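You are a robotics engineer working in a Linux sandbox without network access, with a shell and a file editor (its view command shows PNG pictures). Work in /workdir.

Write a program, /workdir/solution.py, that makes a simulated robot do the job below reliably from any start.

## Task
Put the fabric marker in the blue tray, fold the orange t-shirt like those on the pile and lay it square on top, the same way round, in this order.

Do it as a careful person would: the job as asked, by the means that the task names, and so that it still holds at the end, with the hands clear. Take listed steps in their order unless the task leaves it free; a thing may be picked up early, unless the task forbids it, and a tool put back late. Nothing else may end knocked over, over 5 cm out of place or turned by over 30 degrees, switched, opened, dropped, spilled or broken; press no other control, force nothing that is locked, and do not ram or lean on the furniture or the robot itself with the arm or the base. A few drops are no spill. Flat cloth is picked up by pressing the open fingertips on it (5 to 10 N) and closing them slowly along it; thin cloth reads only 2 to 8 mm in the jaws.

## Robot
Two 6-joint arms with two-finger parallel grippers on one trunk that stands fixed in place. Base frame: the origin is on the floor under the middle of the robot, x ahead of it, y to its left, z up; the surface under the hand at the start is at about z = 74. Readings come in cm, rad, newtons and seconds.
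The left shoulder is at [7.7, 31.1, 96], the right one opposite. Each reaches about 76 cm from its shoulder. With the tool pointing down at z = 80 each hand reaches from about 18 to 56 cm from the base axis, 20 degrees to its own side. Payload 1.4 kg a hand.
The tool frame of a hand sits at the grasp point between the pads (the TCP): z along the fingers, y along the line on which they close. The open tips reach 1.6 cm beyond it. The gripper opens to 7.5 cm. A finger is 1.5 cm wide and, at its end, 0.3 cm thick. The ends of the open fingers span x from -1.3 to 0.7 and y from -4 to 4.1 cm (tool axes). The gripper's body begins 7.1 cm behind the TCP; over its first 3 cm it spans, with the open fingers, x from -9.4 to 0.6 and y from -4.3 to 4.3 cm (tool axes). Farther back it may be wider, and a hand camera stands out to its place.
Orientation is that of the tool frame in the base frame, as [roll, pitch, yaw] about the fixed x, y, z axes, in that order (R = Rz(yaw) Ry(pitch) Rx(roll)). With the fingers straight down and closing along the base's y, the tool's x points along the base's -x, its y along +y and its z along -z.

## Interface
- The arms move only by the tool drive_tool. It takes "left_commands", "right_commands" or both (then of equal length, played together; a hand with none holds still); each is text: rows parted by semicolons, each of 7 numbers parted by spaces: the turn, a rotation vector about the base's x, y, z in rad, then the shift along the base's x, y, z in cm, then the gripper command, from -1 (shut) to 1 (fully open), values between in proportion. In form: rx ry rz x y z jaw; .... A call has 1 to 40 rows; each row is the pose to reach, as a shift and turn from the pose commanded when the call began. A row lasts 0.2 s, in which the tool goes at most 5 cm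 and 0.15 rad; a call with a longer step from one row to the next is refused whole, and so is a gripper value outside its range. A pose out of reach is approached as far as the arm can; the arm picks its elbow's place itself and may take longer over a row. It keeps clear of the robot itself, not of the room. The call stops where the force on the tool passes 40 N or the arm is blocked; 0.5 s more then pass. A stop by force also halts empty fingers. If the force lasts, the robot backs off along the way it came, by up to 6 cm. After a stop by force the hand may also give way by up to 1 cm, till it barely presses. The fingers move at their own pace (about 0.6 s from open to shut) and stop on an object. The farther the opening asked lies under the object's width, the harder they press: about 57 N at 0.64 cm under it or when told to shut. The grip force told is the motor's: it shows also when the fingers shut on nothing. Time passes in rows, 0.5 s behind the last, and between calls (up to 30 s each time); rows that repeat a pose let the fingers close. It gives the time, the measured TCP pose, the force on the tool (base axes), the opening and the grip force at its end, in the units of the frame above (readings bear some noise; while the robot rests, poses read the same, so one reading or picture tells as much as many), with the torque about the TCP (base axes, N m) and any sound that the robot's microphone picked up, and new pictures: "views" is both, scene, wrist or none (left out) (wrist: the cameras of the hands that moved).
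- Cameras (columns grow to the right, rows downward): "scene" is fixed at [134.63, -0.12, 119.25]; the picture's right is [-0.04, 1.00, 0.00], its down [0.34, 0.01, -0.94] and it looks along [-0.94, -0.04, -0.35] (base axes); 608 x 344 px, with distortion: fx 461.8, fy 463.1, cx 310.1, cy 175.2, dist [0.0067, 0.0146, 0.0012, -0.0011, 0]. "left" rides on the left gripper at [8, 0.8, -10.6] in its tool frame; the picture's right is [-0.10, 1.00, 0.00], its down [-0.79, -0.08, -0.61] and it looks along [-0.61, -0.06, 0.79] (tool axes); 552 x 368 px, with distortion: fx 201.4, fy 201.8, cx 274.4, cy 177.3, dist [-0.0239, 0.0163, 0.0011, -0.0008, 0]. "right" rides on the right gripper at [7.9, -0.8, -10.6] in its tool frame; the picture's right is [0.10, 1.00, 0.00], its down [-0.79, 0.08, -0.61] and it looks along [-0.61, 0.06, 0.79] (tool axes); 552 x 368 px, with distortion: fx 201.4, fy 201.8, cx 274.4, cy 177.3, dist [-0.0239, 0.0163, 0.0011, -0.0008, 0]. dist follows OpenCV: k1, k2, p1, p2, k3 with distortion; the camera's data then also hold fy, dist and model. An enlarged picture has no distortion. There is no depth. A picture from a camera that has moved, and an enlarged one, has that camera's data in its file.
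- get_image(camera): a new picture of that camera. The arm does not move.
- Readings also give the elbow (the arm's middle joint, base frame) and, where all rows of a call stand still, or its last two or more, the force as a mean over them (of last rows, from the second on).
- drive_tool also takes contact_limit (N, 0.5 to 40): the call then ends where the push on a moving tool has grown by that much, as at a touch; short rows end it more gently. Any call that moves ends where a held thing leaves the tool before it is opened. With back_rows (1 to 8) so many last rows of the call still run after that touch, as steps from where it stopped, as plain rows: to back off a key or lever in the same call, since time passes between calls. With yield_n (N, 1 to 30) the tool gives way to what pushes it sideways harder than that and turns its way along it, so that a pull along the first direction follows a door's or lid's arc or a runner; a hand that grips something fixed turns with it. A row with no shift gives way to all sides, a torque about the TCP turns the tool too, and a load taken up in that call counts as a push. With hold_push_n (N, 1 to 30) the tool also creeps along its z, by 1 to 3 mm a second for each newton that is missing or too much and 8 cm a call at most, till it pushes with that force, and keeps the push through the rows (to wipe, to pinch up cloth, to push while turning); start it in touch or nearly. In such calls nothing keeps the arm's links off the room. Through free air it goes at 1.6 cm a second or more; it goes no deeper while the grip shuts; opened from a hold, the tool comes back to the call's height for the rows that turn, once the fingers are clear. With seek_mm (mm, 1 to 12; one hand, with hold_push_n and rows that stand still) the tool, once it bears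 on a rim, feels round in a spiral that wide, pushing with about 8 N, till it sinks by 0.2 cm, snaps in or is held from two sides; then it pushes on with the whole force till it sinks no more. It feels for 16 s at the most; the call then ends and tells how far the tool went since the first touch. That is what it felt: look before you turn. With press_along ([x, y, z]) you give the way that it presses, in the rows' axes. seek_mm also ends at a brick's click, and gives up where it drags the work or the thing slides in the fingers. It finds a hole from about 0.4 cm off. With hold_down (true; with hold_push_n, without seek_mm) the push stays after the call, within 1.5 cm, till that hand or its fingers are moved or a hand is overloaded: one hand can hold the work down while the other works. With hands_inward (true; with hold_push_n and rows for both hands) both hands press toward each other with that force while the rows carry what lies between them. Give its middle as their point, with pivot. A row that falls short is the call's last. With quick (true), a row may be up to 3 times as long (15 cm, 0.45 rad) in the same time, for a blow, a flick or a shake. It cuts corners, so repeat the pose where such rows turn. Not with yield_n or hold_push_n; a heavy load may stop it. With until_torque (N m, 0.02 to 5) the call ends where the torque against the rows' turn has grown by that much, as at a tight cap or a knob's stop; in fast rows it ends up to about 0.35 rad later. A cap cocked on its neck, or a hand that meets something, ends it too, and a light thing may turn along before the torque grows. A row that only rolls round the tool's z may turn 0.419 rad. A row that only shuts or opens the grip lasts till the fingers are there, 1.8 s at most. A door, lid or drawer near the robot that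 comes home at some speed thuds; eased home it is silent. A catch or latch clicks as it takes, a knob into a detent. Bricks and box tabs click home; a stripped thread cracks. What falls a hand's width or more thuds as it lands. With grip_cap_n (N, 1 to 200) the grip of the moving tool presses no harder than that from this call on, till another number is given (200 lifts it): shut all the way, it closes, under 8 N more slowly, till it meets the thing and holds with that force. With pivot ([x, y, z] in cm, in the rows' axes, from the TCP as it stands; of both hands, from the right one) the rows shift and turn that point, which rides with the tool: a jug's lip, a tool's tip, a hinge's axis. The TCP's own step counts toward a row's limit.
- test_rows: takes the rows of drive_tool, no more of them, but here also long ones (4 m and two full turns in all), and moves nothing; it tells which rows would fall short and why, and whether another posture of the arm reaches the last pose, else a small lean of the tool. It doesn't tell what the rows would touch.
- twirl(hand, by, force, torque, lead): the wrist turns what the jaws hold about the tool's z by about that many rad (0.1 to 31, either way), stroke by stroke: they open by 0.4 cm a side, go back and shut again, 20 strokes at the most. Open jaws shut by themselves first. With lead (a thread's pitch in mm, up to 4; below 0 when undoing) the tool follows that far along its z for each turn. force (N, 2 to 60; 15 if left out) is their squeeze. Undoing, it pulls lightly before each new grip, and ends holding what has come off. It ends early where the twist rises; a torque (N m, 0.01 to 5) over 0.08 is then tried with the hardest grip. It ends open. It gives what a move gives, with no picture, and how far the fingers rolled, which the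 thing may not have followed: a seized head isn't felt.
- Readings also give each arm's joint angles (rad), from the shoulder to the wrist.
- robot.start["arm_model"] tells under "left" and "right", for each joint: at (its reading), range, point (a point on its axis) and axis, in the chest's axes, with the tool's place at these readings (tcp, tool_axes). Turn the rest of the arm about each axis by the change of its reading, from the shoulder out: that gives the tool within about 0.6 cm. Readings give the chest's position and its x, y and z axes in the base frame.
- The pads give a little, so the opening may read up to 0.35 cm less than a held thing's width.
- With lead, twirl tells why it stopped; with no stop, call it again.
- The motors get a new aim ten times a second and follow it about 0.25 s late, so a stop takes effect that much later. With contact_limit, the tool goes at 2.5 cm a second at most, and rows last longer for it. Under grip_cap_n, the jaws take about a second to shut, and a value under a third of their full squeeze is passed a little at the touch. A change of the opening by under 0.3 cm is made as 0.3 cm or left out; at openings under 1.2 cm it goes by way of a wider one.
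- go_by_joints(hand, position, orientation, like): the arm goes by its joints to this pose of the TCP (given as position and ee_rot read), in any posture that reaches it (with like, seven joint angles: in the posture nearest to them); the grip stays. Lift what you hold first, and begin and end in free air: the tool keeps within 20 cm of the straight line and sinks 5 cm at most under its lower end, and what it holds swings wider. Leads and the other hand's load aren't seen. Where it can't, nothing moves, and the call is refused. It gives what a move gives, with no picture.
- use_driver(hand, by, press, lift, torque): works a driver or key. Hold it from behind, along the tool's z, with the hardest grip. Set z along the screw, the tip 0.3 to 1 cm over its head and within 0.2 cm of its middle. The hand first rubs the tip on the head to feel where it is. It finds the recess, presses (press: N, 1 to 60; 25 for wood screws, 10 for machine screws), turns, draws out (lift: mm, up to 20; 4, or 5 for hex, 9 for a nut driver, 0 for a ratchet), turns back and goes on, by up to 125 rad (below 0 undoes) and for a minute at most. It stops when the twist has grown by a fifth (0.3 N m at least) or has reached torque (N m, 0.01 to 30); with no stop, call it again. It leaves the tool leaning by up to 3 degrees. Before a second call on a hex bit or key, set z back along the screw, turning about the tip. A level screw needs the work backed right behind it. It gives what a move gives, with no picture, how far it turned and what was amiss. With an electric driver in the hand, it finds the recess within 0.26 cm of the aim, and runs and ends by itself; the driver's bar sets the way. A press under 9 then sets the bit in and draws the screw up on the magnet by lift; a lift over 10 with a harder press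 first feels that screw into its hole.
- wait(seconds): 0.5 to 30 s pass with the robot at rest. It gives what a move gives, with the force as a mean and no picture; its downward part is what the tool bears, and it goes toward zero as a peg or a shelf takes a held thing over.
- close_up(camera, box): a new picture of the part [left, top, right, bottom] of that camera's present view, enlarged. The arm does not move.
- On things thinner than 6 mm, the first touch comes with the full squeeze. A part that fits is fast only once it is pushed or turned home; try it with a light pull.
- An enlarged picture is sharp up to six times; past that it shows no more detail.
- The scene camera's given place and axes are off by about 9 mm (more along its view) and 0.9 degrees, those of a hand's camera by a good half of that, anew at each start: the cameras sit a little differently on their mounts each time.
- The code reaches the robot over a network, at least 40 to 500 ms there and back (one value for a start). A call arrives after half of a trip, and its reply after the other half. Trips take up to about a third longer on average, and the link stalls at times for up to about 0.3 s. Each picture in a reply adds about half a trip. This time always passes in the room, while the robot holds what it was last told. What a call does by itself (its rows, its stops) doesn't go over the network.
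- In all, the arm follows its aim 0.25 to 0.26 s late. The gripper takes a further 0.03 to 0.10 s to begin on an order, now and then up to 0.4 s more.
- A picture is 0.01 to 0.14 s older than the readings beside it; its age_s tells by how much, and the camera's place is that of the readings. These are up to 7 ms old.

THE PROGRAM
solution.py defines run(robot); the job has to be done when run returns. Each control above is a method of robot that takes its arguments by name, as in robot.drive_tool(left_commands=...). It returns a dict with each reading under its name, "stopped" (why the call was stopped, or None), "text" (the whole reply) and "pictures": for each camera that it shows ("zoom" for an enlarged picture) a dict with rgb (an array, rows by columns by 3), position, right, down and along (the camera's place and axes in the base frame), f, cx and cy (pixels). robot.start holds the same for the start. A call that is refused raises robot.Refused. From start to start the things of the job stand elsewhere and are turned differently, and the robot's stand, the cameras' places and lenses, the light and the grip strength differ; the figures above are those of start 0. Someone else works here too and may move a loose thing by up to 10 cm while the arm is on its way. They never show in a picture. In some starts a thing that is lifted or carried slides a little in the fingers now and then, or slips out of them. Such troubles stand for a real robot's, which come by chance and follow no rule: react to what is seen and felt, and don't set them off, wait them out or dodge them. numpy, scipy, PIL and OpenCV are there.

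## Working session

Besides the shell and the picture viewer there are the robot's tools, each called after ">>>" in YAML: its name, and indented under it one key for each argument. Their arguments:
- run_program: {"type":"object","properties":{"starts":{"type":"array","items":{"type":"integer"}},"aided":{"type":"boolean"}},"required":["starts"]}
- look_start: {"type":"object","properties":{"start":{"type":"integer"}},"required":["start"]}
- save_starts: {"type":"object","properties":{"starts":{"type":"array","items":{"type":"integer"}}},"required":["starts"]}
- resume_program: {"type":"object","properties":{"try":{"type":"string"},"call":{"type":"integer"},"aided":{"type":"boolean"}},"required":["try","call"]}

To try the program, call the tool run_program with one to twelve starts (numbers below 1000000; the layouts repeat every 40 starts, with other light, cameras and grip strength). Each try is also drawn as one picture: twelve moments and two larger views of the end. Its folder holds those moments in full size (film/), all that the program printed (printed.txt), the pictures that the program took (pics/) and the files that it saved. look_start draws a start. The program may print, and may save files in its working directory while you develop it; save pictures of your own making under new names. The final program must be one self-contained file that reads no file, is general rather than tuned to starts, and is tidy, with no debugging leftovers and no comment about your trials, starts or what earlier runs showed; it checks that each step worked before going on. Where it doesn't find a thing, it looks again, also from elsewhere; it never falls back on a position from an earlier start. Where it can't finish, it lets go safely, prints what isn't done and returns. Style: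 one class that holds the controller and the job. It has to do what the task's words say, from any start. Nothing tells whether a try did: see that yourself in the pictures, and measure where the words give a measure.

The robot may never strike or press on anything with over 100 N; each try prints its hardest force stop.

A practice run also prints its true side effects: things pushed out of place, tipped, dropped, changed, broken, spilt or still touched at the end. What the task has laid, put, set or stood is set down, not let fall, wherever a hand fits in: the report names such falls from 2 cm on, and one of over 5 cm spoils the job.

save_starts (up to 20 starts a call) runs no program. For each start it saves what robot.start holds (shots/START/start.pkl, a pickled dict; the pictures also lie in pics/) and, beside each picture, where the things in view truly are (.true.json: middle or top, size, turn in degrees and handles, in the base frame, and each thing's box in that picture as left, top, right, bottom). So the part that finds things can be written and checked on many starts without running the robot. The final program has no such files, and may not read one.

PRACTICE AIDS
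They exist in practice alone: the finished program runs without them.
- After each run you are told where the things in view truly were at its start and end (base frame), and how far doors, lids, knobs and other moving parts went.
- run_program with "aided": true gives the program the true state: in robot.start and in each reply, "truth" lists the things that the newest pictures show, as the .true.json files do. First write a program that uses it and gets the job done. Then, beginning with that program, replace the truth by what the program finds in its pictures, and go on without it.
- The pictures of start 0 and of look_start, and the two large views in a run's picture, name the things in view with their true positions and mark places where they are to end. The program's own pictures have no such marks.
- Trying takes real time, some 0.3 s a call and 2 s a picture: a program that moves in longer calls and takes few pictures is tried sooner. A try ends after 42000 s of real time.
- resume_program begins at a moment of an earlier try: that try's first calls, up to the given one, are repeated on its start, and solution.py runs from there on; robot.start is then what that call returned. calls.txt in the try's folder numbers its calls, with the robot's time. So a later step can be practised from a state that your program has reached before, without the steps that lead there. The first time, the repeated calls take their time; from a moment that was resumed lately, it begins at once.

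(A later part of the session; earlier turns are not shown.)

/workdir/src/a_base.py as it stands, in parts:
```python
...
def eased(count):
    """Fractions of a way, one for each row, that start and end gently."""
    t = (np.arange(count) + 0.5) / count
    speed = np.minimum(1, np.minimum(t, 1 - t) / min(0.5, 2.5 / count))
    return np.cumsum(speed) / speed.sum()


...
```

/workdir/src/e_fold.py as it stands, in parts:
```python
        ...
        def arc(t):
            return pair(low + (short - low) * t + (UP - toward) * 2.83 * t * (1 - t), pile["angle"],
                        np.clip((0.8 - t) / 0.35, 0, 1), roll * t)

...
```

```bash
cd /workdir; ls runs | tail -5; wc -l src/*.py; cat src/e_fold.py; cat dev/mkpb.py
```

```text
046_start219
046_start220
046_start221
046_start222
046_start243
  367 src/a_base.py
  356 src/b_see.py
  237 src/c_find.py
  182 src/d_marker.py
  233 src/e_fold.py
   44 src/f_run.py
 1419 total
    # ---------------------------------------------------------------- the shirt

    FOLD_PLACE, FOLD_ANGLE = np.array([42.8, 4.0, TABLE]), 0.7      # where both hands can fold the sides
    PRESS = 8.5                         # N on the cloth while the fingers close
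    BEND = 1.45                         # what a fold adds to the width beyond its line
    SIDE_STRETCH, STRIP_STRETCH = 1.7, 1.0      # the hands part by this much to keep the cloth taut
    HEM_DROP = 1.6                      # the hem is held lower by the cloth gathered in its grip
    GRIP_INSET = 3.5                    # from the strip's edges to the hands
    TOE_IN = 0.25                       # the fingers point inward by this much while the strip hangs
    SMOOTHING = 4.0                     # the last of the way onto the pile, which draws the shirt flat

    def pinch(self, grips, widths, thickness):
        """Press the open fingertips on the cloth at each hand's (point, axes) and close them along it.
        A hand that gets less than its thickness has missed a layer and tries again."""
        def press(rows):
            return self.move(1.2, [row[2] for row in rows], **{
                hand: [(grips[hand][0] + UP * height, None, widths[hand] * part) for height, part, _ in rows]
                for hand in todo})

        todo, push = list(grips), self.PRESS
        for attempt in range(3):
            self.must_move(2.5, **{hand: [(grips[hand][0] + UP * 2.0, grips[hand][1], widths[hand])] for hand in todo})
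            self.settle(*todo)
            shut = [(-0.3, 0.0, push), (-0.36, 0.0, push)]
            if not press([(height, 1.0, 0.0) for height in (1.4, 1.0, 0.65, 0.3, 0.0)]
                         + [(0.0, 1.0, push * part) for part in (0.15, 0.35, 0.65, 1.0, 1.0)]
                         + [(-0.06 * k, 1 - 0.16 * k, push) for k in range(1, 5)] + shut):
                press(shut)
            self.must_move(1.2, **{hand: [(grips[hand][0] + UP * 0.6, None, None)] for hand in grips})
            todo = [hand for hand in todo if not (thickness[hand] if attempt < 2 else 0.08) < self.opening(hand) < 1.5]
            if not todo:
                return
            self.must_move(2.0, **{
                hand: [(None, None, widths[hand]), (None, None, None), (grips[hand][0] + UP * 2.5, None, None)]
                for hand in todo})
            push = min(push + 1.5, 10.0)
        raise Failed("the cloth could not be pinched")

    def carry(self, poses):
        """Take both hands through these pairs of poses and make sure that they still hold the cloth."""
        self.must_move(4.4, slack=3.0, **{hand: [(*pair[hand], 0.0) for pair in poses] for hand in HANDS})
        if min(self.opening(hand) for hand in HANDS) < 0.04:
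            raise Failed("the shirt slipped out of a hand")

    def let_go(self, width, aside):
        """Open the hands a little and draw them out of the cloth, up and to one side."""
        offsets = (UP * 0.2 + aside * 0.5, UP * 0.5 + aside * 0.7, UP * 3 + aside, UP * 9 + aside * 1.5)
        self.must_move(3.0, **{hand: [(self.goal[hand][0] + offset, None, width) for offset in offsets]
                               for hand in HANDS})

    def grip_fold_line(self, half, yaws, pitches):
        """Pinch the flat shirt at its shoulder and its hem, this far left of its middle, and lift it a little.
        Gives the distance between the grips, and the hands' poses."""
        widths, found_again = {"left": 3.2, "right": 3.8}, False
        for _ in range(4):
            shirt = self.shirt
            along, across = unit(shirt["angle"]), unit(shirt["angle"] + pi / 2)
            axes = {hand: tool(shirt["angle"] + yaws[hand], pitches[hand]) for hand in HANDS}
            line = shirt["hem"] + across * half
            shoulder = line + along * (shirt["u"][abs(shirt["v"] - half) < 0.4].max() - 2.0) + UP * 0.2
            hem = line + along * 2.4 + UP * 0.8
            self.must_move(left=[(shoulder + UP * 14, axes["left"], widths["left"]), (shoulder + UP * 9, None, None)],
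                           right=[(hem + UP * 17 + along * 6 - across * 18, axes["right"], widths["right"]),
                                  (hem + UP * 8 + along * 3 - across * 11, None, None)])
            if self.still_there(shirt, [self.look(hand) for hand in HANDS]) or found_again:
                break
            self.shirt = self.search("flat shirt", self.find_shirt)
            found_again = (np.linalg.norm(self.shirt["hem"] - shirt["hem"]) < 1
                           and abs(wrap(self.shirt["angle"] - shirt["angle"])) < 0.03)
        else:
            raise Failed("the shirt does not stay in one place")
        for _ in range(3):
            if not self.is_clear("right", hem - along * 0.8, axes["right"], self.PRESS + 3):
                hem = hem + along * 0.7
        self.must_move(2.5, left=[(shoulder + UP * 5, None, None), (shoulder + UP * 2, None, None)],
                       right=[(hem + UP * 2.5 + along - across * 4, None, None), (hem + UP * 2, None, None)])
        points = {"left": shoulder, "right": hem}
        self.pinch({hand: (points[hand], axes[hand]) for hand in HANDS}, widths, {"left": 0.08, "right": 0.27})
        lift = {"left": UP * 4.6, "right": UP * 4.2 - across * 2.5}
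        poses = [{hand: (points[hand] + lift[hand] * part, axes[hand]) for hand in HANDS} for part in (0.5, 1.0)]
        self.carry(poses)
        return np.linalg.norm(shoulder - hem), poses[-1]

    def fold_sides(self):
        """Lift the shirt by its left fold line and lay it to and fro, so that both sides end under its front."""
        yaws, pitches = {"left": 0.0, "right": -0.45}, {"left": 0.47, "right": -0.5}
        half = self.pile["width"] / 2 - self.BEND
        spacing, lifted = self.grip_fold_line(half, yaws, pitches)

        def pair(middle, angle, raised=1.0, laid=0.0):
            """Both hands' poses, with the shirt that far raised and that far laid down again."""
            along, across = unit(angle), unit(angle + pi / 2)
            drop = {"left": 0.0, "right": self.HEM_DROP * raised * (UP * (1 - laid) + across * laid)}
            pitch = {hand: pitches[hand] * (1 - raised) + (0.03 + 0.31 * SIDE[hand]) * raised for hand in HANDS}
            return {hand: (middle + along * SIDE[hand] * (spacing + self.SIDE_STRETCH * raised) / 2 - drop[hand],
                           turn(-along * 0.3 * laid) @ tool(angle + yaws[hand], pitch[hand])) for hand in HANDS}

        def over_place(sideways, height):
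            return self.FOLD_PLACE + unit(self.FOLD_ANGLE + pi / 2) * sideways + UP * height

        # From the top to the knee the hanging side is laid out; from there the front is drawn back over it.
        hang = self.shirt["half_span"] + half + 1.1
        knee = np.array([-12.0, 2 * half + 0.6])
        top = np.array([knee[0] + 1.15 * (hang - knee[1]), hang])
        end = np.array([half - 0.7, 1.3])
        begin = (lifted["left"][0] + lifted["right"][0]) / 2
        turned = atan2(*(lifted["left"][0] - lifted["right"][0])[1::-1]) - self.FOLD_ANGLE
        self.carry([pair(begin + (over_place(*top) - begin) * t, self.FOLD_ANGLE + turned * max(0, 1 - t) ** 1.6, t)
                    for t in eased(22)])
        self.carry([pair(over_place(*(top + (knee - top) * t)), self.FOLD_ANGLE) for t in eased(21)])
        for stretch in (0.83 * eased(19), 0.83 + 0.17 * eased(6)):      # a halt keeps the arms from overshooting
            self.carry([pair(over_place(*(knee + (end - knee) * t + 4.25 * t * (1 - t))), self.FOLD_ANGLE, 1.0, t)
                        for t in stretch])
        self.let_go(2.5, unit(self.FOLD_ANGLE + pi / 2))

    def find_strip(self, views):
        """The shirt with its sides folded under: its hem's middle, its angle and its measures."""
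        found = self.patches(views, around(self.FOLD_PLACE, 30), [TABLE + CLOTH], is_orange)
        if not found or len(found[0]) < 500 * CELLS ** 2:
            return None
        points = found[0]
        angle = self.mirror_axis(points, self.FOLD_ANGLE + np.arange(-0.3, 0.3, 0.005))[0]
        middle, length, width = self.rectangle(points, angle)
        hem = middle - unit(angle) * length / 2
        u, v = (points - hem) @ unit(angle), (points - hem) @ unit(angle + pi / 2)
        collar = np.percentile(u, 99.8)
        likeness = self.find_chest(views, hem + unit(angle) * (collar - 11) + UP * CLOTH, angle)[0]
        if abs(width - self.pile["width"]) > 5 or abs(collar - self.shirt["length"]) > 5 or likeness < 0.25:
            return None
        return {"points": points, "hem": hem, "angle": angle, "u": u, "v": v, "length": collar, "width": width}

    def look_at_strip(self):
        """See that the pile is where it was, and how the strip lies."""
        along, across = unit(self.FOLD_ANGLE), unit(self.FOLD_ANGLE + pi / 2)
        poses = {hand: [(self.FOLD_PLACE + across * 17 * SIDE[hand] - along * 2 + UP * 22,
                         tool(self.FOLD_ANGLE - SIDE[hand] * 1.4, 0.15), OPEN)] for hand in HANDS}
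        self.must_move(left=poses["left"], right=[(self.pile["middle"] + [1, 9, 18], tool(-0.9, -0.25), OPEN)])
        if not self.still_there(self.pile, [self.look("right")]):
            self.pile = self.search("pile", lambda seen: self.find_pile(seen, around(self.pile["middle"], 24)))
        self.must_move(**poses)
        views = [self.look(hand) for hand in HANDS] + [self.scene_view(around(self.FOLD_PLACE, 25), (TABLE, TABLE + 2))]
        return self.search("evenly folded strip", self.find_strip, views)

    def fold_onto_pile(self, strip):
        """Lift the strip by its middle, so that it hangs doubled, and lay it on the pile from the far edge."""
        pile = self.pile
        yaws, pitches = {"left": -pi / 2, "right": pi / 2 - 0.2}, {"left": 0.7, "right": 0.3}
        along, across = unit(strip["angle"]), unit(strip["angle"] + pi / 2)
        crease = strip["length"] / 2 - 0.7
        edges = strip["v"][abs(strip["u"] - crease) < 0.5]
        begin = strip["hem"] + along * crease + across * (edges.min() + edges.max()) / 2 + UP * CLOTH
        spacing = np.ptp(edges) - 2 * self.GRIP_INSET

        def pair(middle, angle, hanging=0.0, roll=0.0, stretch=self.STRIP_STRETCH):
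            line = unit(angle + pi / 2)
            return {hand: (middle + line * SIDE[hand] * (spacing + stretch) / 2,
                           turn(line * roll) @ tool(angle + yaws[hand], pitches[hand] + self.TOE_IN * hanging))
                    for hand in HANDS}

        grips, width = pair(begin, strip["angle"], stretch=0.0), 5.0
        self.must_move(**{hand: [(point + UP * 8 + across * SIDE[hand] * 2, axes, width)]
                          for hand, (point, axes) in grips.items()})
        self.pinch(grips, dict.fromkeys(HANDS, width), dict.fromkeys(HANDS, 0.42))
        hang = strip["length"] - crease + 0.3
        lifted = begin + UP * (hang + 1.5)
        self.carry([pair(begin + (lifted - begin) * t, strip["angle"], t) for t in eased(11)])

        # The hanging ends touch down beyond the pile's collar edge and are drawn onto it at the last.
        toward, leftward, roll = unit(pile["angle"]), unit(pile["angle"] + pi / 2), 0.12
        top = pile["middle"] + toward * (pile["length"] / 2 + 2.9) + leftward * 0.6 + UP * (hang + 0.6)
        end = pile["middle"] - toward * (pile["length"] / 2 - 1.9) + UP * 2.2
        low, short = top - UP * self.SMOOTHING, end + toward * self.SMOOTHING + UP * 0.4
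        turned = wrap(pile["angle"] - strip["angle"])
        self.carry([pair(lifted + (top - lifted) * [t, t, min(1, 2 * t)], strip["angle"] + turned * min(1, 1.3 * t), 1)
                    for t in eased(17)])

        def arc(t):
            return pair(low + (short - low) * t + (UP - toward) * 2.83 * t * (1 - t), pile["angle"],
                        np.clip((0.8 - t) / 0.35, 0, 1), roll * t)

        self.carry([pair(top + (low - top) * t, pile["angle"], 1) for t in eased(4)]
                   + [arc(0.9 * t) for t in eased(11)])
        self.settle(*HANDS)
        self.carry([arc(t) for t in (0.92, 0.96, 1.0)]
                   + [pair(short + (end - short) * t, pile["angle"], 0, roll) for t in eased(6)])
        self.let_go(2.2, toward * 0.9)

    def look_at_pile(self):
        """Take the left hand away and look at the pile from above and from both sides."""
        middle, angle = self.pile["middle"], self.pile["angle"]
        self.must_move(left=[((30, 0, 100), tool(-1.0, 0.3), OPEN), self.rest_pose("left")],
                       right=[(np.r_[middle[:2] + [-3, -6], 99], tool(1.2, 0.1), OPEN)])
        views = []
        for ahead, aside, height, yaw, pitch in ((0, 3, 103, 1.45, -0.22), (-1, 2, 101, -1.3, -0.3)):
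            tip = np.r_[middle[:2], height] + unit(angle) * ahead + unit(angle + pi / 2) * aside
            self.must_move(right=[(tip, tool(angle + yaw, pitch), OPEN)])
            views.append(self.look("right"))
        self.must_move(right=[((27, -45, 103), tool(-0.3), OPEN)])
        return views + [self.scene_view(around(middle, 16), (TABLE, middle[2] + 5))]

    def pile_fault(self, views):
        """What is wrong with the way the shirt lies on the pile, if anything."""
        pile = self.pile
        middle, angle = pile["middle"], pile["angle"]
        top = self.height_of(views, middle, angle, (8, 7), middle[2] + np.arange(-1, 6, 0.25))[0]
        likeness, offset = self.find_chest(views, np.r_[middle[:2], top], angle)
        found = self.patches(views[:-1], around(middle, 20), [middle[2] + 1.2], is_orange, 0.85)
        if top < middle[2] + 1 or not found:
            return "the shirt is not seen on the pile"
        if likeness < 0.45 or abs(offset[1]) > 2.5:
            return "the collar is not in the middle on top"
        reach = abs((found[0] - middle) @ turn(UP * angle))[:, :2].max(axis=0)
        overhang = (reach - np.array([pile["length"], pile["width"]]) / 2 - PILE_FRINGE).max()
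        return f"the shirt overhangs the pile by {overhang:.1f} cm" if overhang > 2.5 else None

    def fold_shirt(self):
        """Fold the shirt onto the pile. After a mishap, go on if it still lies flat or as a strip."""
        strip = None
        for _ in range(3):
            try:
                if strip is None:
                    self.fold_sides()
                    strip = self.look_at_strip()
                return self.fold_onto_pile(strip)
            except Failed as trouble:
                self.withdraw()
                views = self.tour(self.look) + self.scene_views()
                strip, flat = self.find_strip(views), self.find_shirt(views)
                if not (strip or flat):
                    raise Failed(f"{trouble}, and the shirt no longer lies smooth")
                self.shirt = flat or self.shirt
        raise Failed("three attempts at folding failed")

"""mkpb.py : dev build whose fold takes parameters from VAR, keyed by the start's readings"""
import pickle,sys,glob,numpy as np
def build(variants,extra=''):
    src=''.join(open(f).read() for f in sorted(glob.glob('/workdir/src/*.py')))
    def sub(a,b):
        nonlocal src
        assert src.count(a)==1,a
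        src=src.replace(a,b)
    sub('    PRESS = 8.5 ','    SLOW1=1.0; LIFT=11; LAY=11; DROP=4; START=2.9; CROSS=0.7; SHIFT=0.6; GAP=1.5\n    PRESS = 8.5 ')
    sub('for t in eased(21)])','for t in eased(int(21*self.SLOW1))])')
    sub('0.83 * eased(19)','0.83 * eased(int(19*self.SLOW1))')
    sub('/ 2 - 0.7\n        edges','/ 2 - self.CROSS\n        edges')
    sub('strip["angle"], t) for t in eased(11)])','strip["angle"], t) for t in eased(self.LIFT)])')
    sub('/ 2 + 2.9) + leftward * 0.6','/ 2 + self.START) + leftward * self.SHIFT')
    sub('pile["angle"], 1) for t in eased(4)]','pile["angle"], 1) for t in eased(self.DROP)]')
    sub('arc(0.9 * t) for t in eased(11)','arc(0.9 * t) for t in eased(self.LAY)')
    keys={}
    for k in variants:
        st=pickle.load(open(f'/workdir/shots/{k}/start.pkl','rb')); keys[k]=[*st['left_position'],*st['right_position'],*st['pictures']['scene']['position']]
    tail=f"\nKEYS={ {k:[float(x) for x in v] for k,v in keys.items()} }\nVAR={variants}\n"+'''def which(robot):
    s=robot.start; v=np.array([*s["left_position"],*s["right_position"],*s["pictures"]["scene"]["position"]])
    return min(KEYS,key=lambda k:np.abs(v-KEYS[k]).sum())
'''
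    log=open('/workdir/dev/d_log.py').read().replace('SHOTS={3:24,6:14,7:17}','SHOTS={}')
    open('/workdir/solution.py','w').write(src+log+extra+tail); compile(src+log+extra+tail,'s','exec')
def pb(starts,F,sign=1):
    g=np.array([1,1,-1,1,1,1,-1,-1,-1,1,-1]); M=np.array([np.roll(g,i) for i in range(11)]+[-np.ones(11,int)])*sign
    return {k:{a:b for f,m in zip(F,row) for a,b in f[int(m>0)].items()} for k,row in zip(starts,M)}
```

```bash
cd /workdir; cp -r src dev/src_046; cat > /tmp/e.py <<'EOF'
import sys; sys.path.insert(0,'/workdir/dev')
f='/workdir/src/e_fold.py'
s=open(f).read()
def sub(a,b):
    global s
    assert s.count(a)==1,a
    s=s.replace(a,b)
sub('BEND = 1.45 ','BEND = 1.55 ')
sub('STRIP_STRETCH = 1.7, 1.0','STRIP_STRETCH = 1.7, 0.5')
sub('TOE_IN = 0.25 ','TOE_IN = 0.3  ')
sub('SMOOTHING = 4.0','SMOOTHING = 4.6')
sub('/ 2 - 0.7\n        edges','/ 2 - 0.5\n        edges')
sub('strip["angle"], t) for t in eased(11)])','strip["angle"], t) for t in eased(8)])')
sub('/ 2 + 2.9) + leftward * 0.6','/ 2 + 3.1) + leftward * 0.6')
sub('pile["angle"], 1) for t in eased(4)]','pile["angle"], 1) for t in eased(3)]')
sub('arc(0.9 * t) for t in eased(11)','arc(0.9 * t) for t in eased(8)')
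open(f,'w').write(s)
EOF
python3 /tmp/e.py; cat src/*.py > solution.py; python3 -c "
import ast;s=open('solution.py').read();ast.parse(s);print(max(map(len,s.splitlines())),len(s.splitlines()))"; cat src/a_base.py src/f_run.py; cat dev/judge.py
```

```text
120 1419
"""Puts the fabric marker in the blue tray, then folds the t-shirt onto the pile.

Lengths are in cm, angles in rad. A hand's pose is the point between its fingertips and
the tool's axes, both in the frame of a map of the table that is made at the start.
"""
import re
from contextlib import suppress
from math import acos, asin, atan2, cos, hypot, pi, sin

import cv2
import numpy as np
from scipy import ndimage
from scipy.spatial.transform import Rotation

HANDS = ("left", "right")
SIDE = {"left": 1, "right": -1}
UP = np.array([0.0, 0.0, 1.0])
DOWN = np.diag([-1.0, 1.0, -1.0])

TABLE = 74.0                            # height of the table top
BENCH = (16.0, 76.0, -54.0, 52.0)       # the part of it in use: x from, to, y from, to
CELLS = 4.0                             # cells per cm in which things are outlined
CLOTH = 0.45                            # thickness of a garment lying flat
MARKER_LENGTH, MARKER_RADIUS, MARKER_CAP = 13.6, 0.85, 4.7
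PILE_FRINGE = 0.5                       # how far the pile's layers reach beyond the outline of its top
TRAY_FLOOR, TRAY_RIM = 0.4, 3.0         # heights over the table
TRAY_INSIDE = np.array([17.0, 7.0])

SHOULDER = {"left": np.array([6.0, 30.0, 96.0]), "right": np.array([6.0, -30.0, 96.0])}
UPPER_ARM, FOREARM, ELBOW_SET, WRIST = 26.4, 25.224, 0.2402, 7.4
WRIST_TO_TCP = np.array([4.4, 0.0, 16.63])
TCP_TO_TIP = 1.6
WRIST_RANGE = 1.96
OPEN = 7.5
STILL_ROWS = 4                          # end a long move, in which an arm may have begun to sway
STIFFNESS = np.array([8000.0, 8000.0, 8000.0, 1000.0, 1000.0, 1000.0])     # N cm / rad
FRICTION_LAG = np.radians([0.28, 0.7, 0.7, 0.5, 0.5, 0.35])
SAG = np.array([0.0, 2.2e-4, 0.0, 6.8e-4, 6.5e-4, 0.0])                   # unread give, rad / cm of lever

# An arm's errors: joint offsets, the tool's shift and turn, the shoulder's shift and tilt, the share of SAG.
ERROR_SPREAD = np.array([0.008] * 3 + [0.05] * 3 + [0.25] * 3 + [0.006] * 3 + [1.0, 1.0, 0.5] + [0.003] * 2 + [0.1])
ERROR_MEAN = np.array([0.0] * 16 + [-0.0155, 1.0]) / ERROR_SPREAD
POSE_NOISE = np.array([0.13] * 3 + [0.005] * 3)


def turn(vector):
    return cv2.Rodrigues(np.asarray(vector, float))[0]


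def turn_vector(matrix):
    return Rotation.from_matrix(matrix).as_rotvec()


def unit(angle):
    return np.array([cos(angle), sin(angle), 0.0])


def wrap(angle, period=2 * pi):
    return (angle + period / 2) % period - period / 2


def tool(yaw, pitch=0.0):
    """Axes of a hand that points down, faces along yaw and has its fingers pitched forward."""
    return turn(UP * yaw) @ turn([0, -pitch, 0]) @ DOWN


def eased(count):
    """Fractions of a way, one for each row, that start and end gently."""
    t = (np.arange(count) + 0.5) / count
    speed = np.minimum(1, np.minimum(t, 1 - t) / min(0.5, 2.5 / count))
    return np.cumsum(speed) / speed.sum()


def around(point, radius):
    return point[0] - radius, point[0] + radius, point[1] - radius, point[1] + radius


def is_bare(tint):
    return (tint.min(axis=-1) > 0.22) & (tint.max(axis=-1) < 1.4 * tint.min(axis=-1))


def is_orange(tint):
    return (tint[..., 0] > 1.7 * tint[..., 2]) & (tint[..., 0] > tint[..., 1])


def is_blue(tint):
    return tint[..., 2] > 1.7 * tint[..., 0]


class Failed(Exception):
    """A step cannot be finished."""


class ShirtFolder:
    def __init__(self, robot):
        self.robot = robot
        self.last = robot.start
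        self.sift = cv2.SIFT_create(contrastThreshold=0.012, edgeThreshold=8)
        self.map_views = []
        self.scene_pose = self.shirt = self.pile = None
        self.finger_mask, self.table_colour = {}, {}
        self.mount_shift = {hand: np.zeros(3) for hand in HANDS}
        self.arm_error = {hand: ERROR_MEAN for hand in HANDS}
        self.sightings = {hand: [] for hand in HANDS}
        self.commanded, self.goal, self.joints, self.drag, self.trim = {}, {}, {}, {}, {}
        self.not_reached = {}
        for hand in HANDS:
            self.take_over(hand, self.last[hand + "_grip_width"])

    # ---------------------------------------------------------------- kinematics

    @staticmethod
    def inverse(hand, tcp, axes):
        """Joint angles for a pose of the TCP, or None where it is too far."""
        x, y, z = tcp - axes @ WRIST_TO_TCP - SHOULDER[hand]
        heading = atan2(y, x)
        local = turn(-UP * heading) @ axes
        pitch = atan2(local[0, 2], -local[2, 2])
        out, high = hypot(x, y) - 2 - WRIST * sin(pitch), z + WRIST * cos(pitch)
        span = hypot(out, high)
        if not 2 < span < UPPER_ARM + FOREARM:
            return None
        upper = atan2(high, out) + acos((UPPER_ARM ** 2 + span ** 2 - FOREARM ** 2) / (2 * UPPER_ARM * span))
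        fore = atan2(high - UPPER_ARM * sin(upper), out - UPPER_ARM * cos(upper)) - ELBOW_SET
        roll = asin(np.clip(local[1, 2], -1, 1))
        rest = (turn([0, -pitch, 0]) @ turn([roll, 0, 0]) @ DOWN).T @ local
        return np.array([heading, pi / 2 - upper, upper - fore, pi / 2 + fore - pitch, roll,
                         atan2(rest[1, 0], rest[0, 0])])

    @staticmethod
    def forward(hand, q):
        upper = pi / 2 - q[1]
        fore = upper - q[2]
        pitch = pi / 2 + fore - q[3]
        out = 2 + UPPER_ARM * cos(upper) + FOREARM * cos(fore + ELBOW_SET) + WRIST * sin(pitch)
        high = UPPER_ARM * sin(upper) + FOREARM * sin(fore + ELBOW_SET) - WRIST * cos(pitch)
        axes = turn(UP * q[0]) @ turn([0, -pitch, 0]) @ turn([q[4], 0, 0]) @ DOWN @ turn(UP * q[5])
        return SHOULDER[hand] + unit(q[0]) * out + UP * high + axes @ WRIST_TO_TCP, axes

    def jacobian(self, hand, q):
        tcp, axes = self.forward(hand, q)
        columns = []
        for step in np.eye(6) * 1e-4:
            moved, turned = self.forward(hand, q + step)
            spin = turned @ axes.T
            columns.append([*(moved - tcp), spin[2, 1], spin[0, 2], spin[1, 0]])
        return np.array(columns).T / 1e-4

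    def in_reach(self, hand, tip, axes, margin=0.08):
        q = self.inverse(hand, tip - axes[:, 2] * TCP_TO_TIP, axes)
        return q is not None and min(2.05 - q[1], q[2] - 0.4, 3.0 - q[2], 1.53 - abs(q[3]), 1.53 - abs(q[4])) > margin

    @staticmethod
    def leaned(hand, tip, axes, angle):
        """The axes with the fingers leaned away from the shoulder."""
        away = tip - SHOULDER[hand]
        return turn(np.array([away[1], -away[0], 0]) / hypot(*away[:2]) * angle) @ axes

    def lean_needed(self, hand, tip, axes, least=0.0):
        def first(angles):
            return next((a for a in angles if self.in_reach(hand, tip, self.leaned(hand, tip, axes, a))), None)
        rough = first(np.arange(least, 1.6, 0.12))
        if rough is None:
            raise Failed(f"the {hand} hand cannot reach {np.round(tip).tolist()}")
        return rough if rough == least else first(rough - 0.02 * np.arange(5, -1, -1))

    # ---------------------------------------------------------------- where the hands truly are

    def reading(self, hand):
        return (np.array(self.last[hand + "_position"], float),
                Rotation.from_euler("xyz", self.last[hand + "_ee_rot"]).as_matrix())

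    def error_terms(self, hand, q):
        """How each of an arm's errors, as large as its spread, shifts and turns the TCP."""
        tcp, axes = self.forward(hand, q)
        terms = np.zeros((6, len(ERROR_SPREAD)))
        terms[:, :6] = jacobian = self.jacobian(hand, q)
        terms[:3, 6:9] = terms[3:, 9:12] = axes
        terms[:3, 12:15] = np.eye(3)
        x, y, z = tcp - SHOULDER[hand]
        terms[:, 15:17] = [[0, z], [-z, 0], [y, -x], [1, 0], [0, 1], [0, 0]]
        terms[:, 17] = jacobian @ (-jacobian[2] * SAG)
        return terms * ERROR_SPREAD

    def true_pose(self, hand):
        """The fingertips' place and the tool's axes now."""
        tcp, axes = self.reading(hand)
        error = self.error_terms(hand, self.read_joints(hand)) @ self.arm_error[hand]
        axes = turn(error[3:]) @ axes
        return tcp + error[:3] + axes[:, 2] * TCP_TO_TIP, axes

    def read_joints(self, hand):
        q = self.inverse(hand, *self.reading(hand))
        return self.joints[hand] if q is None else q

    def motor_pose(self, hand, tip, axes, least_lean=0.0, error=np.zeros(6)):
        """The joint angles to read for a true pose, the lean and the twist that it takes to be in
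        reach, and the arm's error there."""
        twist = 0.0
        for _ in range(2 if error.any() else 3):
            read_axes = turn(-error[3:]) @ axes @ turn(UP * twist)
            lean = self.lean_needed(hand, tip - error[:3], read_axes, least_lean)
            read_axes = self.leaned(hand, tip - error[:3], read_axes, lean)
            tcp = tip - error[:3] - read_axes[:, 2] * TCP_TO_TIP
            q = self.inverse(hand, tcp, read_axes)
            for _ in range(3):
                excess = q[5] - np.clip(q[5], -WRIST_RANGE, WRIST_RANGE)
                twisted = self.inverse(hand, tcp, read_axes @ turn(UP * -excess)) if excess else None
                if twisted is not None:
                    q, read_axes, twist = twisted, read_axes @ turn(UP * -excess), twist - excess
            error = self.error_terms(hand, q) @ self.arm_error[hand]
            error[:3] += np.cross(error[3:], read_axes[:, 2] * TCP_TO_TIP)
        return q, lean, twist, error

    def reaches(self, hand, tip, axes):
        """Whether the hand can take this pose as it is."""
        try:
            q, lean, _, _ = self.motor_pose(hand, tip, axes)
        except Failed:
            return False
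        return lean == 0 and abs(q[5]) < WRIST_RANGE - 0.05

    def is_clear(self, hand, tip, axes, push):
        """Whether the robot itself is out of the way when the hand pushes down at this pose."""
        q = self.motor_pose(hand, tip, axes)[0]
        row = (*self.forward(hand, self.pushing(hand, q, push)), self.goal[hand][2])
        return "fall short" not in self.robot.test_rows(**{hand + "_commands": self.as_text(hand, [row])})["text"]

    # ---------------------------------------------------------------- motion

    def shortfalls(self):
        """The hands that fell short in the last call, each with the row's number and the distance."""
        found = {hand: re.search(r"\(row (\d+):.*?short by ([\d.]+)", str(value))
                 for key, value in self.last.items() for hand in HANDS if key.startswith(hand) and "reach" in key}
        return {hand: (int(match[1]), float(match[2])) if match else (1, 99.0) for hand, match in found.items()}

    def last_aim(self, hand, rows):
        """The pose that stays commanded when a call has ended with a row that fell short."""
        short = self.shortfalls()
        number = min(row for row, _ in short.values())
        before, row = ([(*self.commanded[hand], 0.0)] + rows)[number - 1:number + 1]
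        missed = short[hand][1] / (np.linalg.norm(row[0] - before[0]) + 1e-3) if hand in short else 0
        return self.between(before, row, [max(1 - missed, 0.1)])[0][:2]

    def aim_after_stop(self, hand):
        """The pose that is commanded after a stop. A blocked arm may have swayed on, so it is told that pose anew."""
        if "blocked" in self.last["stopped"]:
            with suppress(self.robot.Refused):
                self.robot.go_by_joints(hand=hand, position=self.last[hand + "_position"],
                                        orientation=self.last[hand + "_ee_rot"], like=self.last[hand + "_joint angles"])
        return self.reading(hand)

    def take_over(self, hand, width, aim=None):
        """Plan on from where the hand is."""
        self.commanded[hand] = aim or self.reading(hand)
        self.joints[hand] = self.read_joints(hand)
        self.drag[hand], self.trim[hand] = np.zeros(6), np.zeros(3)
        self.goal[hand] = (*self.true_pose(hand), width)

    def motor_path(self, hand, path, push):
        """TCP commands for a path: leaned where it is far, and with the arm's errors, its
        friction and its give under a downward push allowed for."""
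        tips, leans, errors = [], [], [np.zeros(6)]
        for (before, _, _), (tip, axes, _) in zip([self.goal[hand]] + path, path):
            self.trim[hand] = self.trim[hand] * np.exp(-np.linalg.norm(tip - before) / 40)
            tips.append(tip + self.trim[hand])
            _, lean, _, error = self.motor_pose(hand, tips[-1], axes, 0.0, errors[-1])
            leans.append(lean)
            errors.append(error)
        index = np.arange(len(path))
        leans = (np.array(leans) - 0.06 * abs(index[:, None] - index)).max(axis=1)
        pushes = np.interp(np.linspace(0, 1, len(path)), np.linspace(0, 1, np.size(push)), np.ravel(push))
        commands = []
        for tip, (_, axes, width), lean, error, force in zip(tips, path, leans, errors[1:], pushes):
            q = self.motor_pose(hand, tip, axes, lean, error)[0]
            self.drag[hand] = np.clip(self.drag[hand] + (q - self.joints[hand]) / 0.004, -1, 1)
            self.joints[hand] = q
            commands.append((*self.forward(hand, self.pushing(hand, q + FRICTION_LAG * self.drag[hand], force)), width))
        return commands

    def pushing(self, hand, q, force):
        return q - force * self.jacobian(hand, q)[2] / STIFFNESS if force else q

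    @staticmethod
    def between(a, b, parts):
        spin = turn_vector(b[1] @ a[1].T)
        return [(a[0] + (b[0] - a[0]) * t, turn(spin * t) @ a[1], a[2] + (b[2] - a[2]) * t) for t in parts]

    def row_size(self, hand, a, b, step, angle, joint_angle):
        """The way between two poses, in rows of at most this step, turn and turn of a joint."""
        size = max(np.linalg.norm(b[0] - a[0]) / step, np.linalg.norm(turn_vector(b[1] @ a[1].T)) / angle)
        joints = [self.inverse(hand, *pose[:2]) for pose in (a, b)] if joint_angle else [None]
        return size if any(q is None for q in joints) else max(size, abs(joints[1] - joints[0]).max() / joint_angle)

    def subdivided(self, begin, paths, step, angle, joint_angle=None):
        """The hands' paths in step with each other, in rows within these limits. With a limit for
        the joints, they also start and end gently."""
        length = max(len(path) for path in paths.values())
        rows, now = {hand: [] for hand in paths}, dict(begin)
        for i in range(length):
            then = {hand: path[min(i, len(path) - 1)] for hand, path in paths.items()}
            size = max(self.row_size(hand, now[hand], then[hand], step, angle, joint_angle) for hand in paths)
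            count = max(1, int(np.ceil(size - 1e-6)))
            parts = list(range(1, count + 1))
            if joint_angle and size > 0.45:
                parts += [0.35] * (i == 0) + [count - 0.45, count - 0.13] * (i == length - 1)
            for hand in paths:
                rows[hand] += self.between(now[hand], then[hand], np.sort(parts) / count)
            now = then
        return rows

    def as_text(self, hand, rows):
        tcp, axes = self.commanded[hand]
        return "; ".join(" ".join(f"{v:.4f}" for v in (*turn_vector(r @ axes.T), *(p - tcp),
                                                      np.clip(2 * w / OPEN - 1, -1, 1))) for p, r, w in rows)

    def move(self, step, push, **paths):
        """Take the hands through their waypoints (tip, axes, opening); None keeps a value.
        Tells whether they got there."""
        for hand, path in paths.items():
            filled = [self.goal[hand]]
            for point in path:
                filled.append(tuple(old if new is None else new for old, new in zip(filled[-1], point)))
            paths[hand] = [(np.asarray(tip, float), axes, width) for tip, axes, width in filled[1:]]
        paths = self.subdivided(self.goal, paths, step, 0.13)
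        commands = {hand: self.motor_path(hand, path, push) for hand, path in paths.items()}
        begin = {hand: (*self.commanded[hand], self.goal[hand][2]) for hand in paths}
        rows = self.subdivided(begin, commands, 4.95, 0.149, 0.22)
        if any(np.linalg.norm(path[-1][0] - self.goal[hand][0]) > 10 for hand, path in paths.items()):
            rows = {hand: own + own[-1:] * STILL_ROWS for hand, own in rows.items()}
        for first in range(0, len(next(iter(rows.values()))), 40):
            part = {hand: all_rows[first:first + 40] for hand, all_rows in rows.items()}
            self.last = self.robot.drive_tool(**{hand + "_commands": self.as_text(hand, part[hand]) for hand in part})
            if self.last["stopped"] or self.shortfalls():
                gaps = [[row[0] for row in path] - self.true_pose(hand)[0] for hand, path in paths.items()]
                done = int(np.linalg.norm(gaps, axis=2).sum(axis=0).argmin())
                self.not_reached = {hand: path[min(done + 1, len(path) - 1):] for hand, path in paths.items()}
                for hand in paths:
                    aim = self.aim_after_stop(hand) if self.last["stopped"] else self.last_aim(hand, part[hand])
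                    self.take_over(hand, paths[hand][done][2], aim)
                return False
            for hand in paths:
                self.commanded[hand] = part[hand][-1][:2]
        for hand in paths:
            self.goal[hand] = paths[hand][-1]
        return True

    def must_move(self, step=4.0, push=0.0, slack=0.0, **paths):
        """As move, but it may end short by the slack. What a stop leaves of the way is tried once
        more, slowly, unless force stopped it."""
        for speed in (step, min(step, 1.5)):
            if self.move(speed, push, **paths):
                return
            paths = self.not_reached
            if all(np.linalg.norm(path[-1][0] - self.goal[hand][0]) < slack for hand, path in paths.items()):
                return
            if "force" in str(self.last["stopped"]):
                break
        raise Failed(f"an arm did not get through ({self.last['stopped'] or 'it fell short'})")

    def settle(self, *hands):
        """Let the next moves make up for what the soft arms miss of their goals."""
        for hand in hands:
            self.trim[hand] = self.trim[hand] + np.clip(self.goal[hand][0] - self.true_pose(hand)[0], -1.5, 1.5)

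    def opening(self, hand):
        return self.last[hand + "_grip_width"]
    # ---------------------------------------------------------------- the job

    def withdraw(self):
        """Set down whatever is held and take both hands away."""
        self.put_down(*HANDS)
        for hand in HANDS:
            if np.linalg.norm(self.goal[hand][0] - self.rest_pose(hand)[0]) > 1:
                self.rise(hand)

    def work(self, undone):
        """Do the steps in their order, striking each from the list once it is seen to be done."""
        views = self.survey()
        self.pile = self.search("pile", self.find_pile, views)
        tray = self.stow_marker(views)
        marker_step = undone.pop(0)
        self.fold_shirt()
        views = self.look_at_pile()
        fault = self.pile_fault(views)
        if not fault:
            undone.pop()
        undone.insert(0, marker_step)
        marker = (self.locate_marker(views, tray, around(tray["middle"], 14))
                  or self.search("marker", lambda seen: self.locate_marker(seen, tray)))
        if not self.in_tray(marker, tray, -1.2):
            self.stow_marker(self.tour(self.look) + self.scene_views())
        undone.pop(0)
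        if fault:
            raise Failed(fault)

    def run(self):
        undone = ["putting the marker in the tray", "folding the t-shirt neatly onto the pile"]
        try:
            self.work(undone)
            print("Done: the marker is in the tray and the t-shirt lies folded on the pile.")
        except Exception as trouble:    # whatever ends the job, the hands have to let go
            print(f"Not done: {' and '.join(undone)}, since {trouble}.")
            try:
                self.withdraw()
            except (Failed, self.robot.Refused) as trouble:
                print(f"The hands could not be taken back, since {trouble}.")


def run(robot):
    ShirtFolder(robot).run()
"""judge.py run-prefix: rebuilds the map from a try's saved pictures and measures the laid shirt against the pile"""
import sys,glob,json,types,os,pickle,cv2,numpy as np; sys.path.insert(0,'/workdir/dev')
from off import S,show,truth
from hang import plane
from scipy.spatial.transform import Rotation as Rot
def replay(d):
    k=int(d.split('start')[1]); st=pickle.load(open(f'/workdir/shots/{k}/start.pkl','rb')); j=S.ShirtFolder(types.SimpleNamespace(start=st)); mount={}
    for h in S.HANDS:
        v=j.new_view(st['pictures'][h],h); p,R=j.reading(h); mount[h]=(R.T@(v['place']-p),R.T@v['axes'])
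    sc=j.new_view(st['pictures']['scene'],'scene'); V=[]
    for f in sorted(glob.glob(d+'/pics/*.png'))[3:]:
        c=f.split('_')[-1][:-4]; pic=json.load(open(f[:-3]+'json')); pic['rgb']=cv2.imread(f)[...,::-1]; v=j.new_view(pic,'scene' if c=='zoom' else c); v['file']=f
        if c=='zoom': v['place'],v['axes']=sc['place'],sc['axes']
        else:
            R=v['axes']@mount[c][1].T; p=v['place']-R@mount[c][0]; v.update(tcp=p,tool=R,mount=mount[c],terms=j.error_terms(c,j.inverse(c,p,R)))
        V.append(v)
    j.tour=lambda *a:V[:10]; j.scene_views=lambda:V[10:12]; j.survey(); j.pile=j.find_pile(V[:12])
    for v in V[12:]:
        if v['camera']=='scene':
            if j.scene_pose: v['place'],v['axes']=j.scene_pose
        else:
            s=j.sight(v)
            if s and v['surprise']<2: j.note_sighting(v,*s)
    del j.tour,j.scene_views
    return j,V
def one(d):
    c='/tmp/j_'+os.path.basename(d)+'.pkl'
    if os.path.exists(c): return pickle.load(open(c,'rb'))
    j,V=replay(d); p=j.pile; t=S.unit(p['angle']); n=S.unit(p['angle']+np.pi/2); sc=9
    last=max(i for i in range(2,len(V)) if [v['camera'] for v in V[i-2:i+1]]==['right','right','scene']); F=V[last-2:last+1]
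    def ext(views,z):
        pts=j.patches(views,S.around(p['middle'],20),[z],S.is_orange,0.85)[0]; u=(pts-p['middle'])@t; v=(pts-p['middle'])@n; return u.min(),u.max(),v.min(),v.max()
    a=ext(F[:2],p['middle'][2]+1.2); b=ext(V[:12],p['middle'][2]-1.5)
    top=j.height_of(F,p['middle'],p['angle'],(8,7),p['middle'][2]+np.arange(-1,6,.25))[0]
    lk=j.find_chest(F,np.r_[p['middle'][:2],top],p['angle'])
    o='%s pile u %.1f %.1f v %.1f %.1f | with shirt u %.1f %.1f v %.1f %.1f | top +%.1f like %.2f off %+.1f %+.1f'%(os.path.basename(d),*b,*a,top-p['middle'][2],lk[0],*lk[1])
    im=plane(j,F[0],p['middle']+S.UP*1.6+t*.5,t,n,(-16,16),(-14,14),sc); cv2.rectangle(im,(int((14-9.45)*sc),int((16-11.45)*sc)),(int((14+9.45)*sc),int((16+11.45)*sc)),(0,255,0),1)
    z=F[2]['rgb']; z=cv2.resize(z,(int(z.shape[1]*288/z.shape[0]),288),interpolation=cv2.INTER_AREA); m=z.shape[1]//2; z=np.pad(z,((0,0),(170,170),(0,0)))[:,m:m+340]
    im=np.ascontiguousarray(np.hstack([im,z])); cv2.putText(im,os.path.basename(d),(4,16),0,.5,(255,255,0),1)
    pickle.dump((o,im),open(c,'wb')); return o,im
if __name__=='__main__':
    from multiprocessing import Pool
    cv2.setNumThreads(1)
    R=Pool(2).map(one,sorted(sum([glob.glob('/workdir/runs/'+a+'*') for a in sys.argv[1:]],[]),key=lambda s:int(s.split('start')[1])),1)
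    print('\n'.join(r[0] for r in R)); show([r[1] for r in R],3)
```

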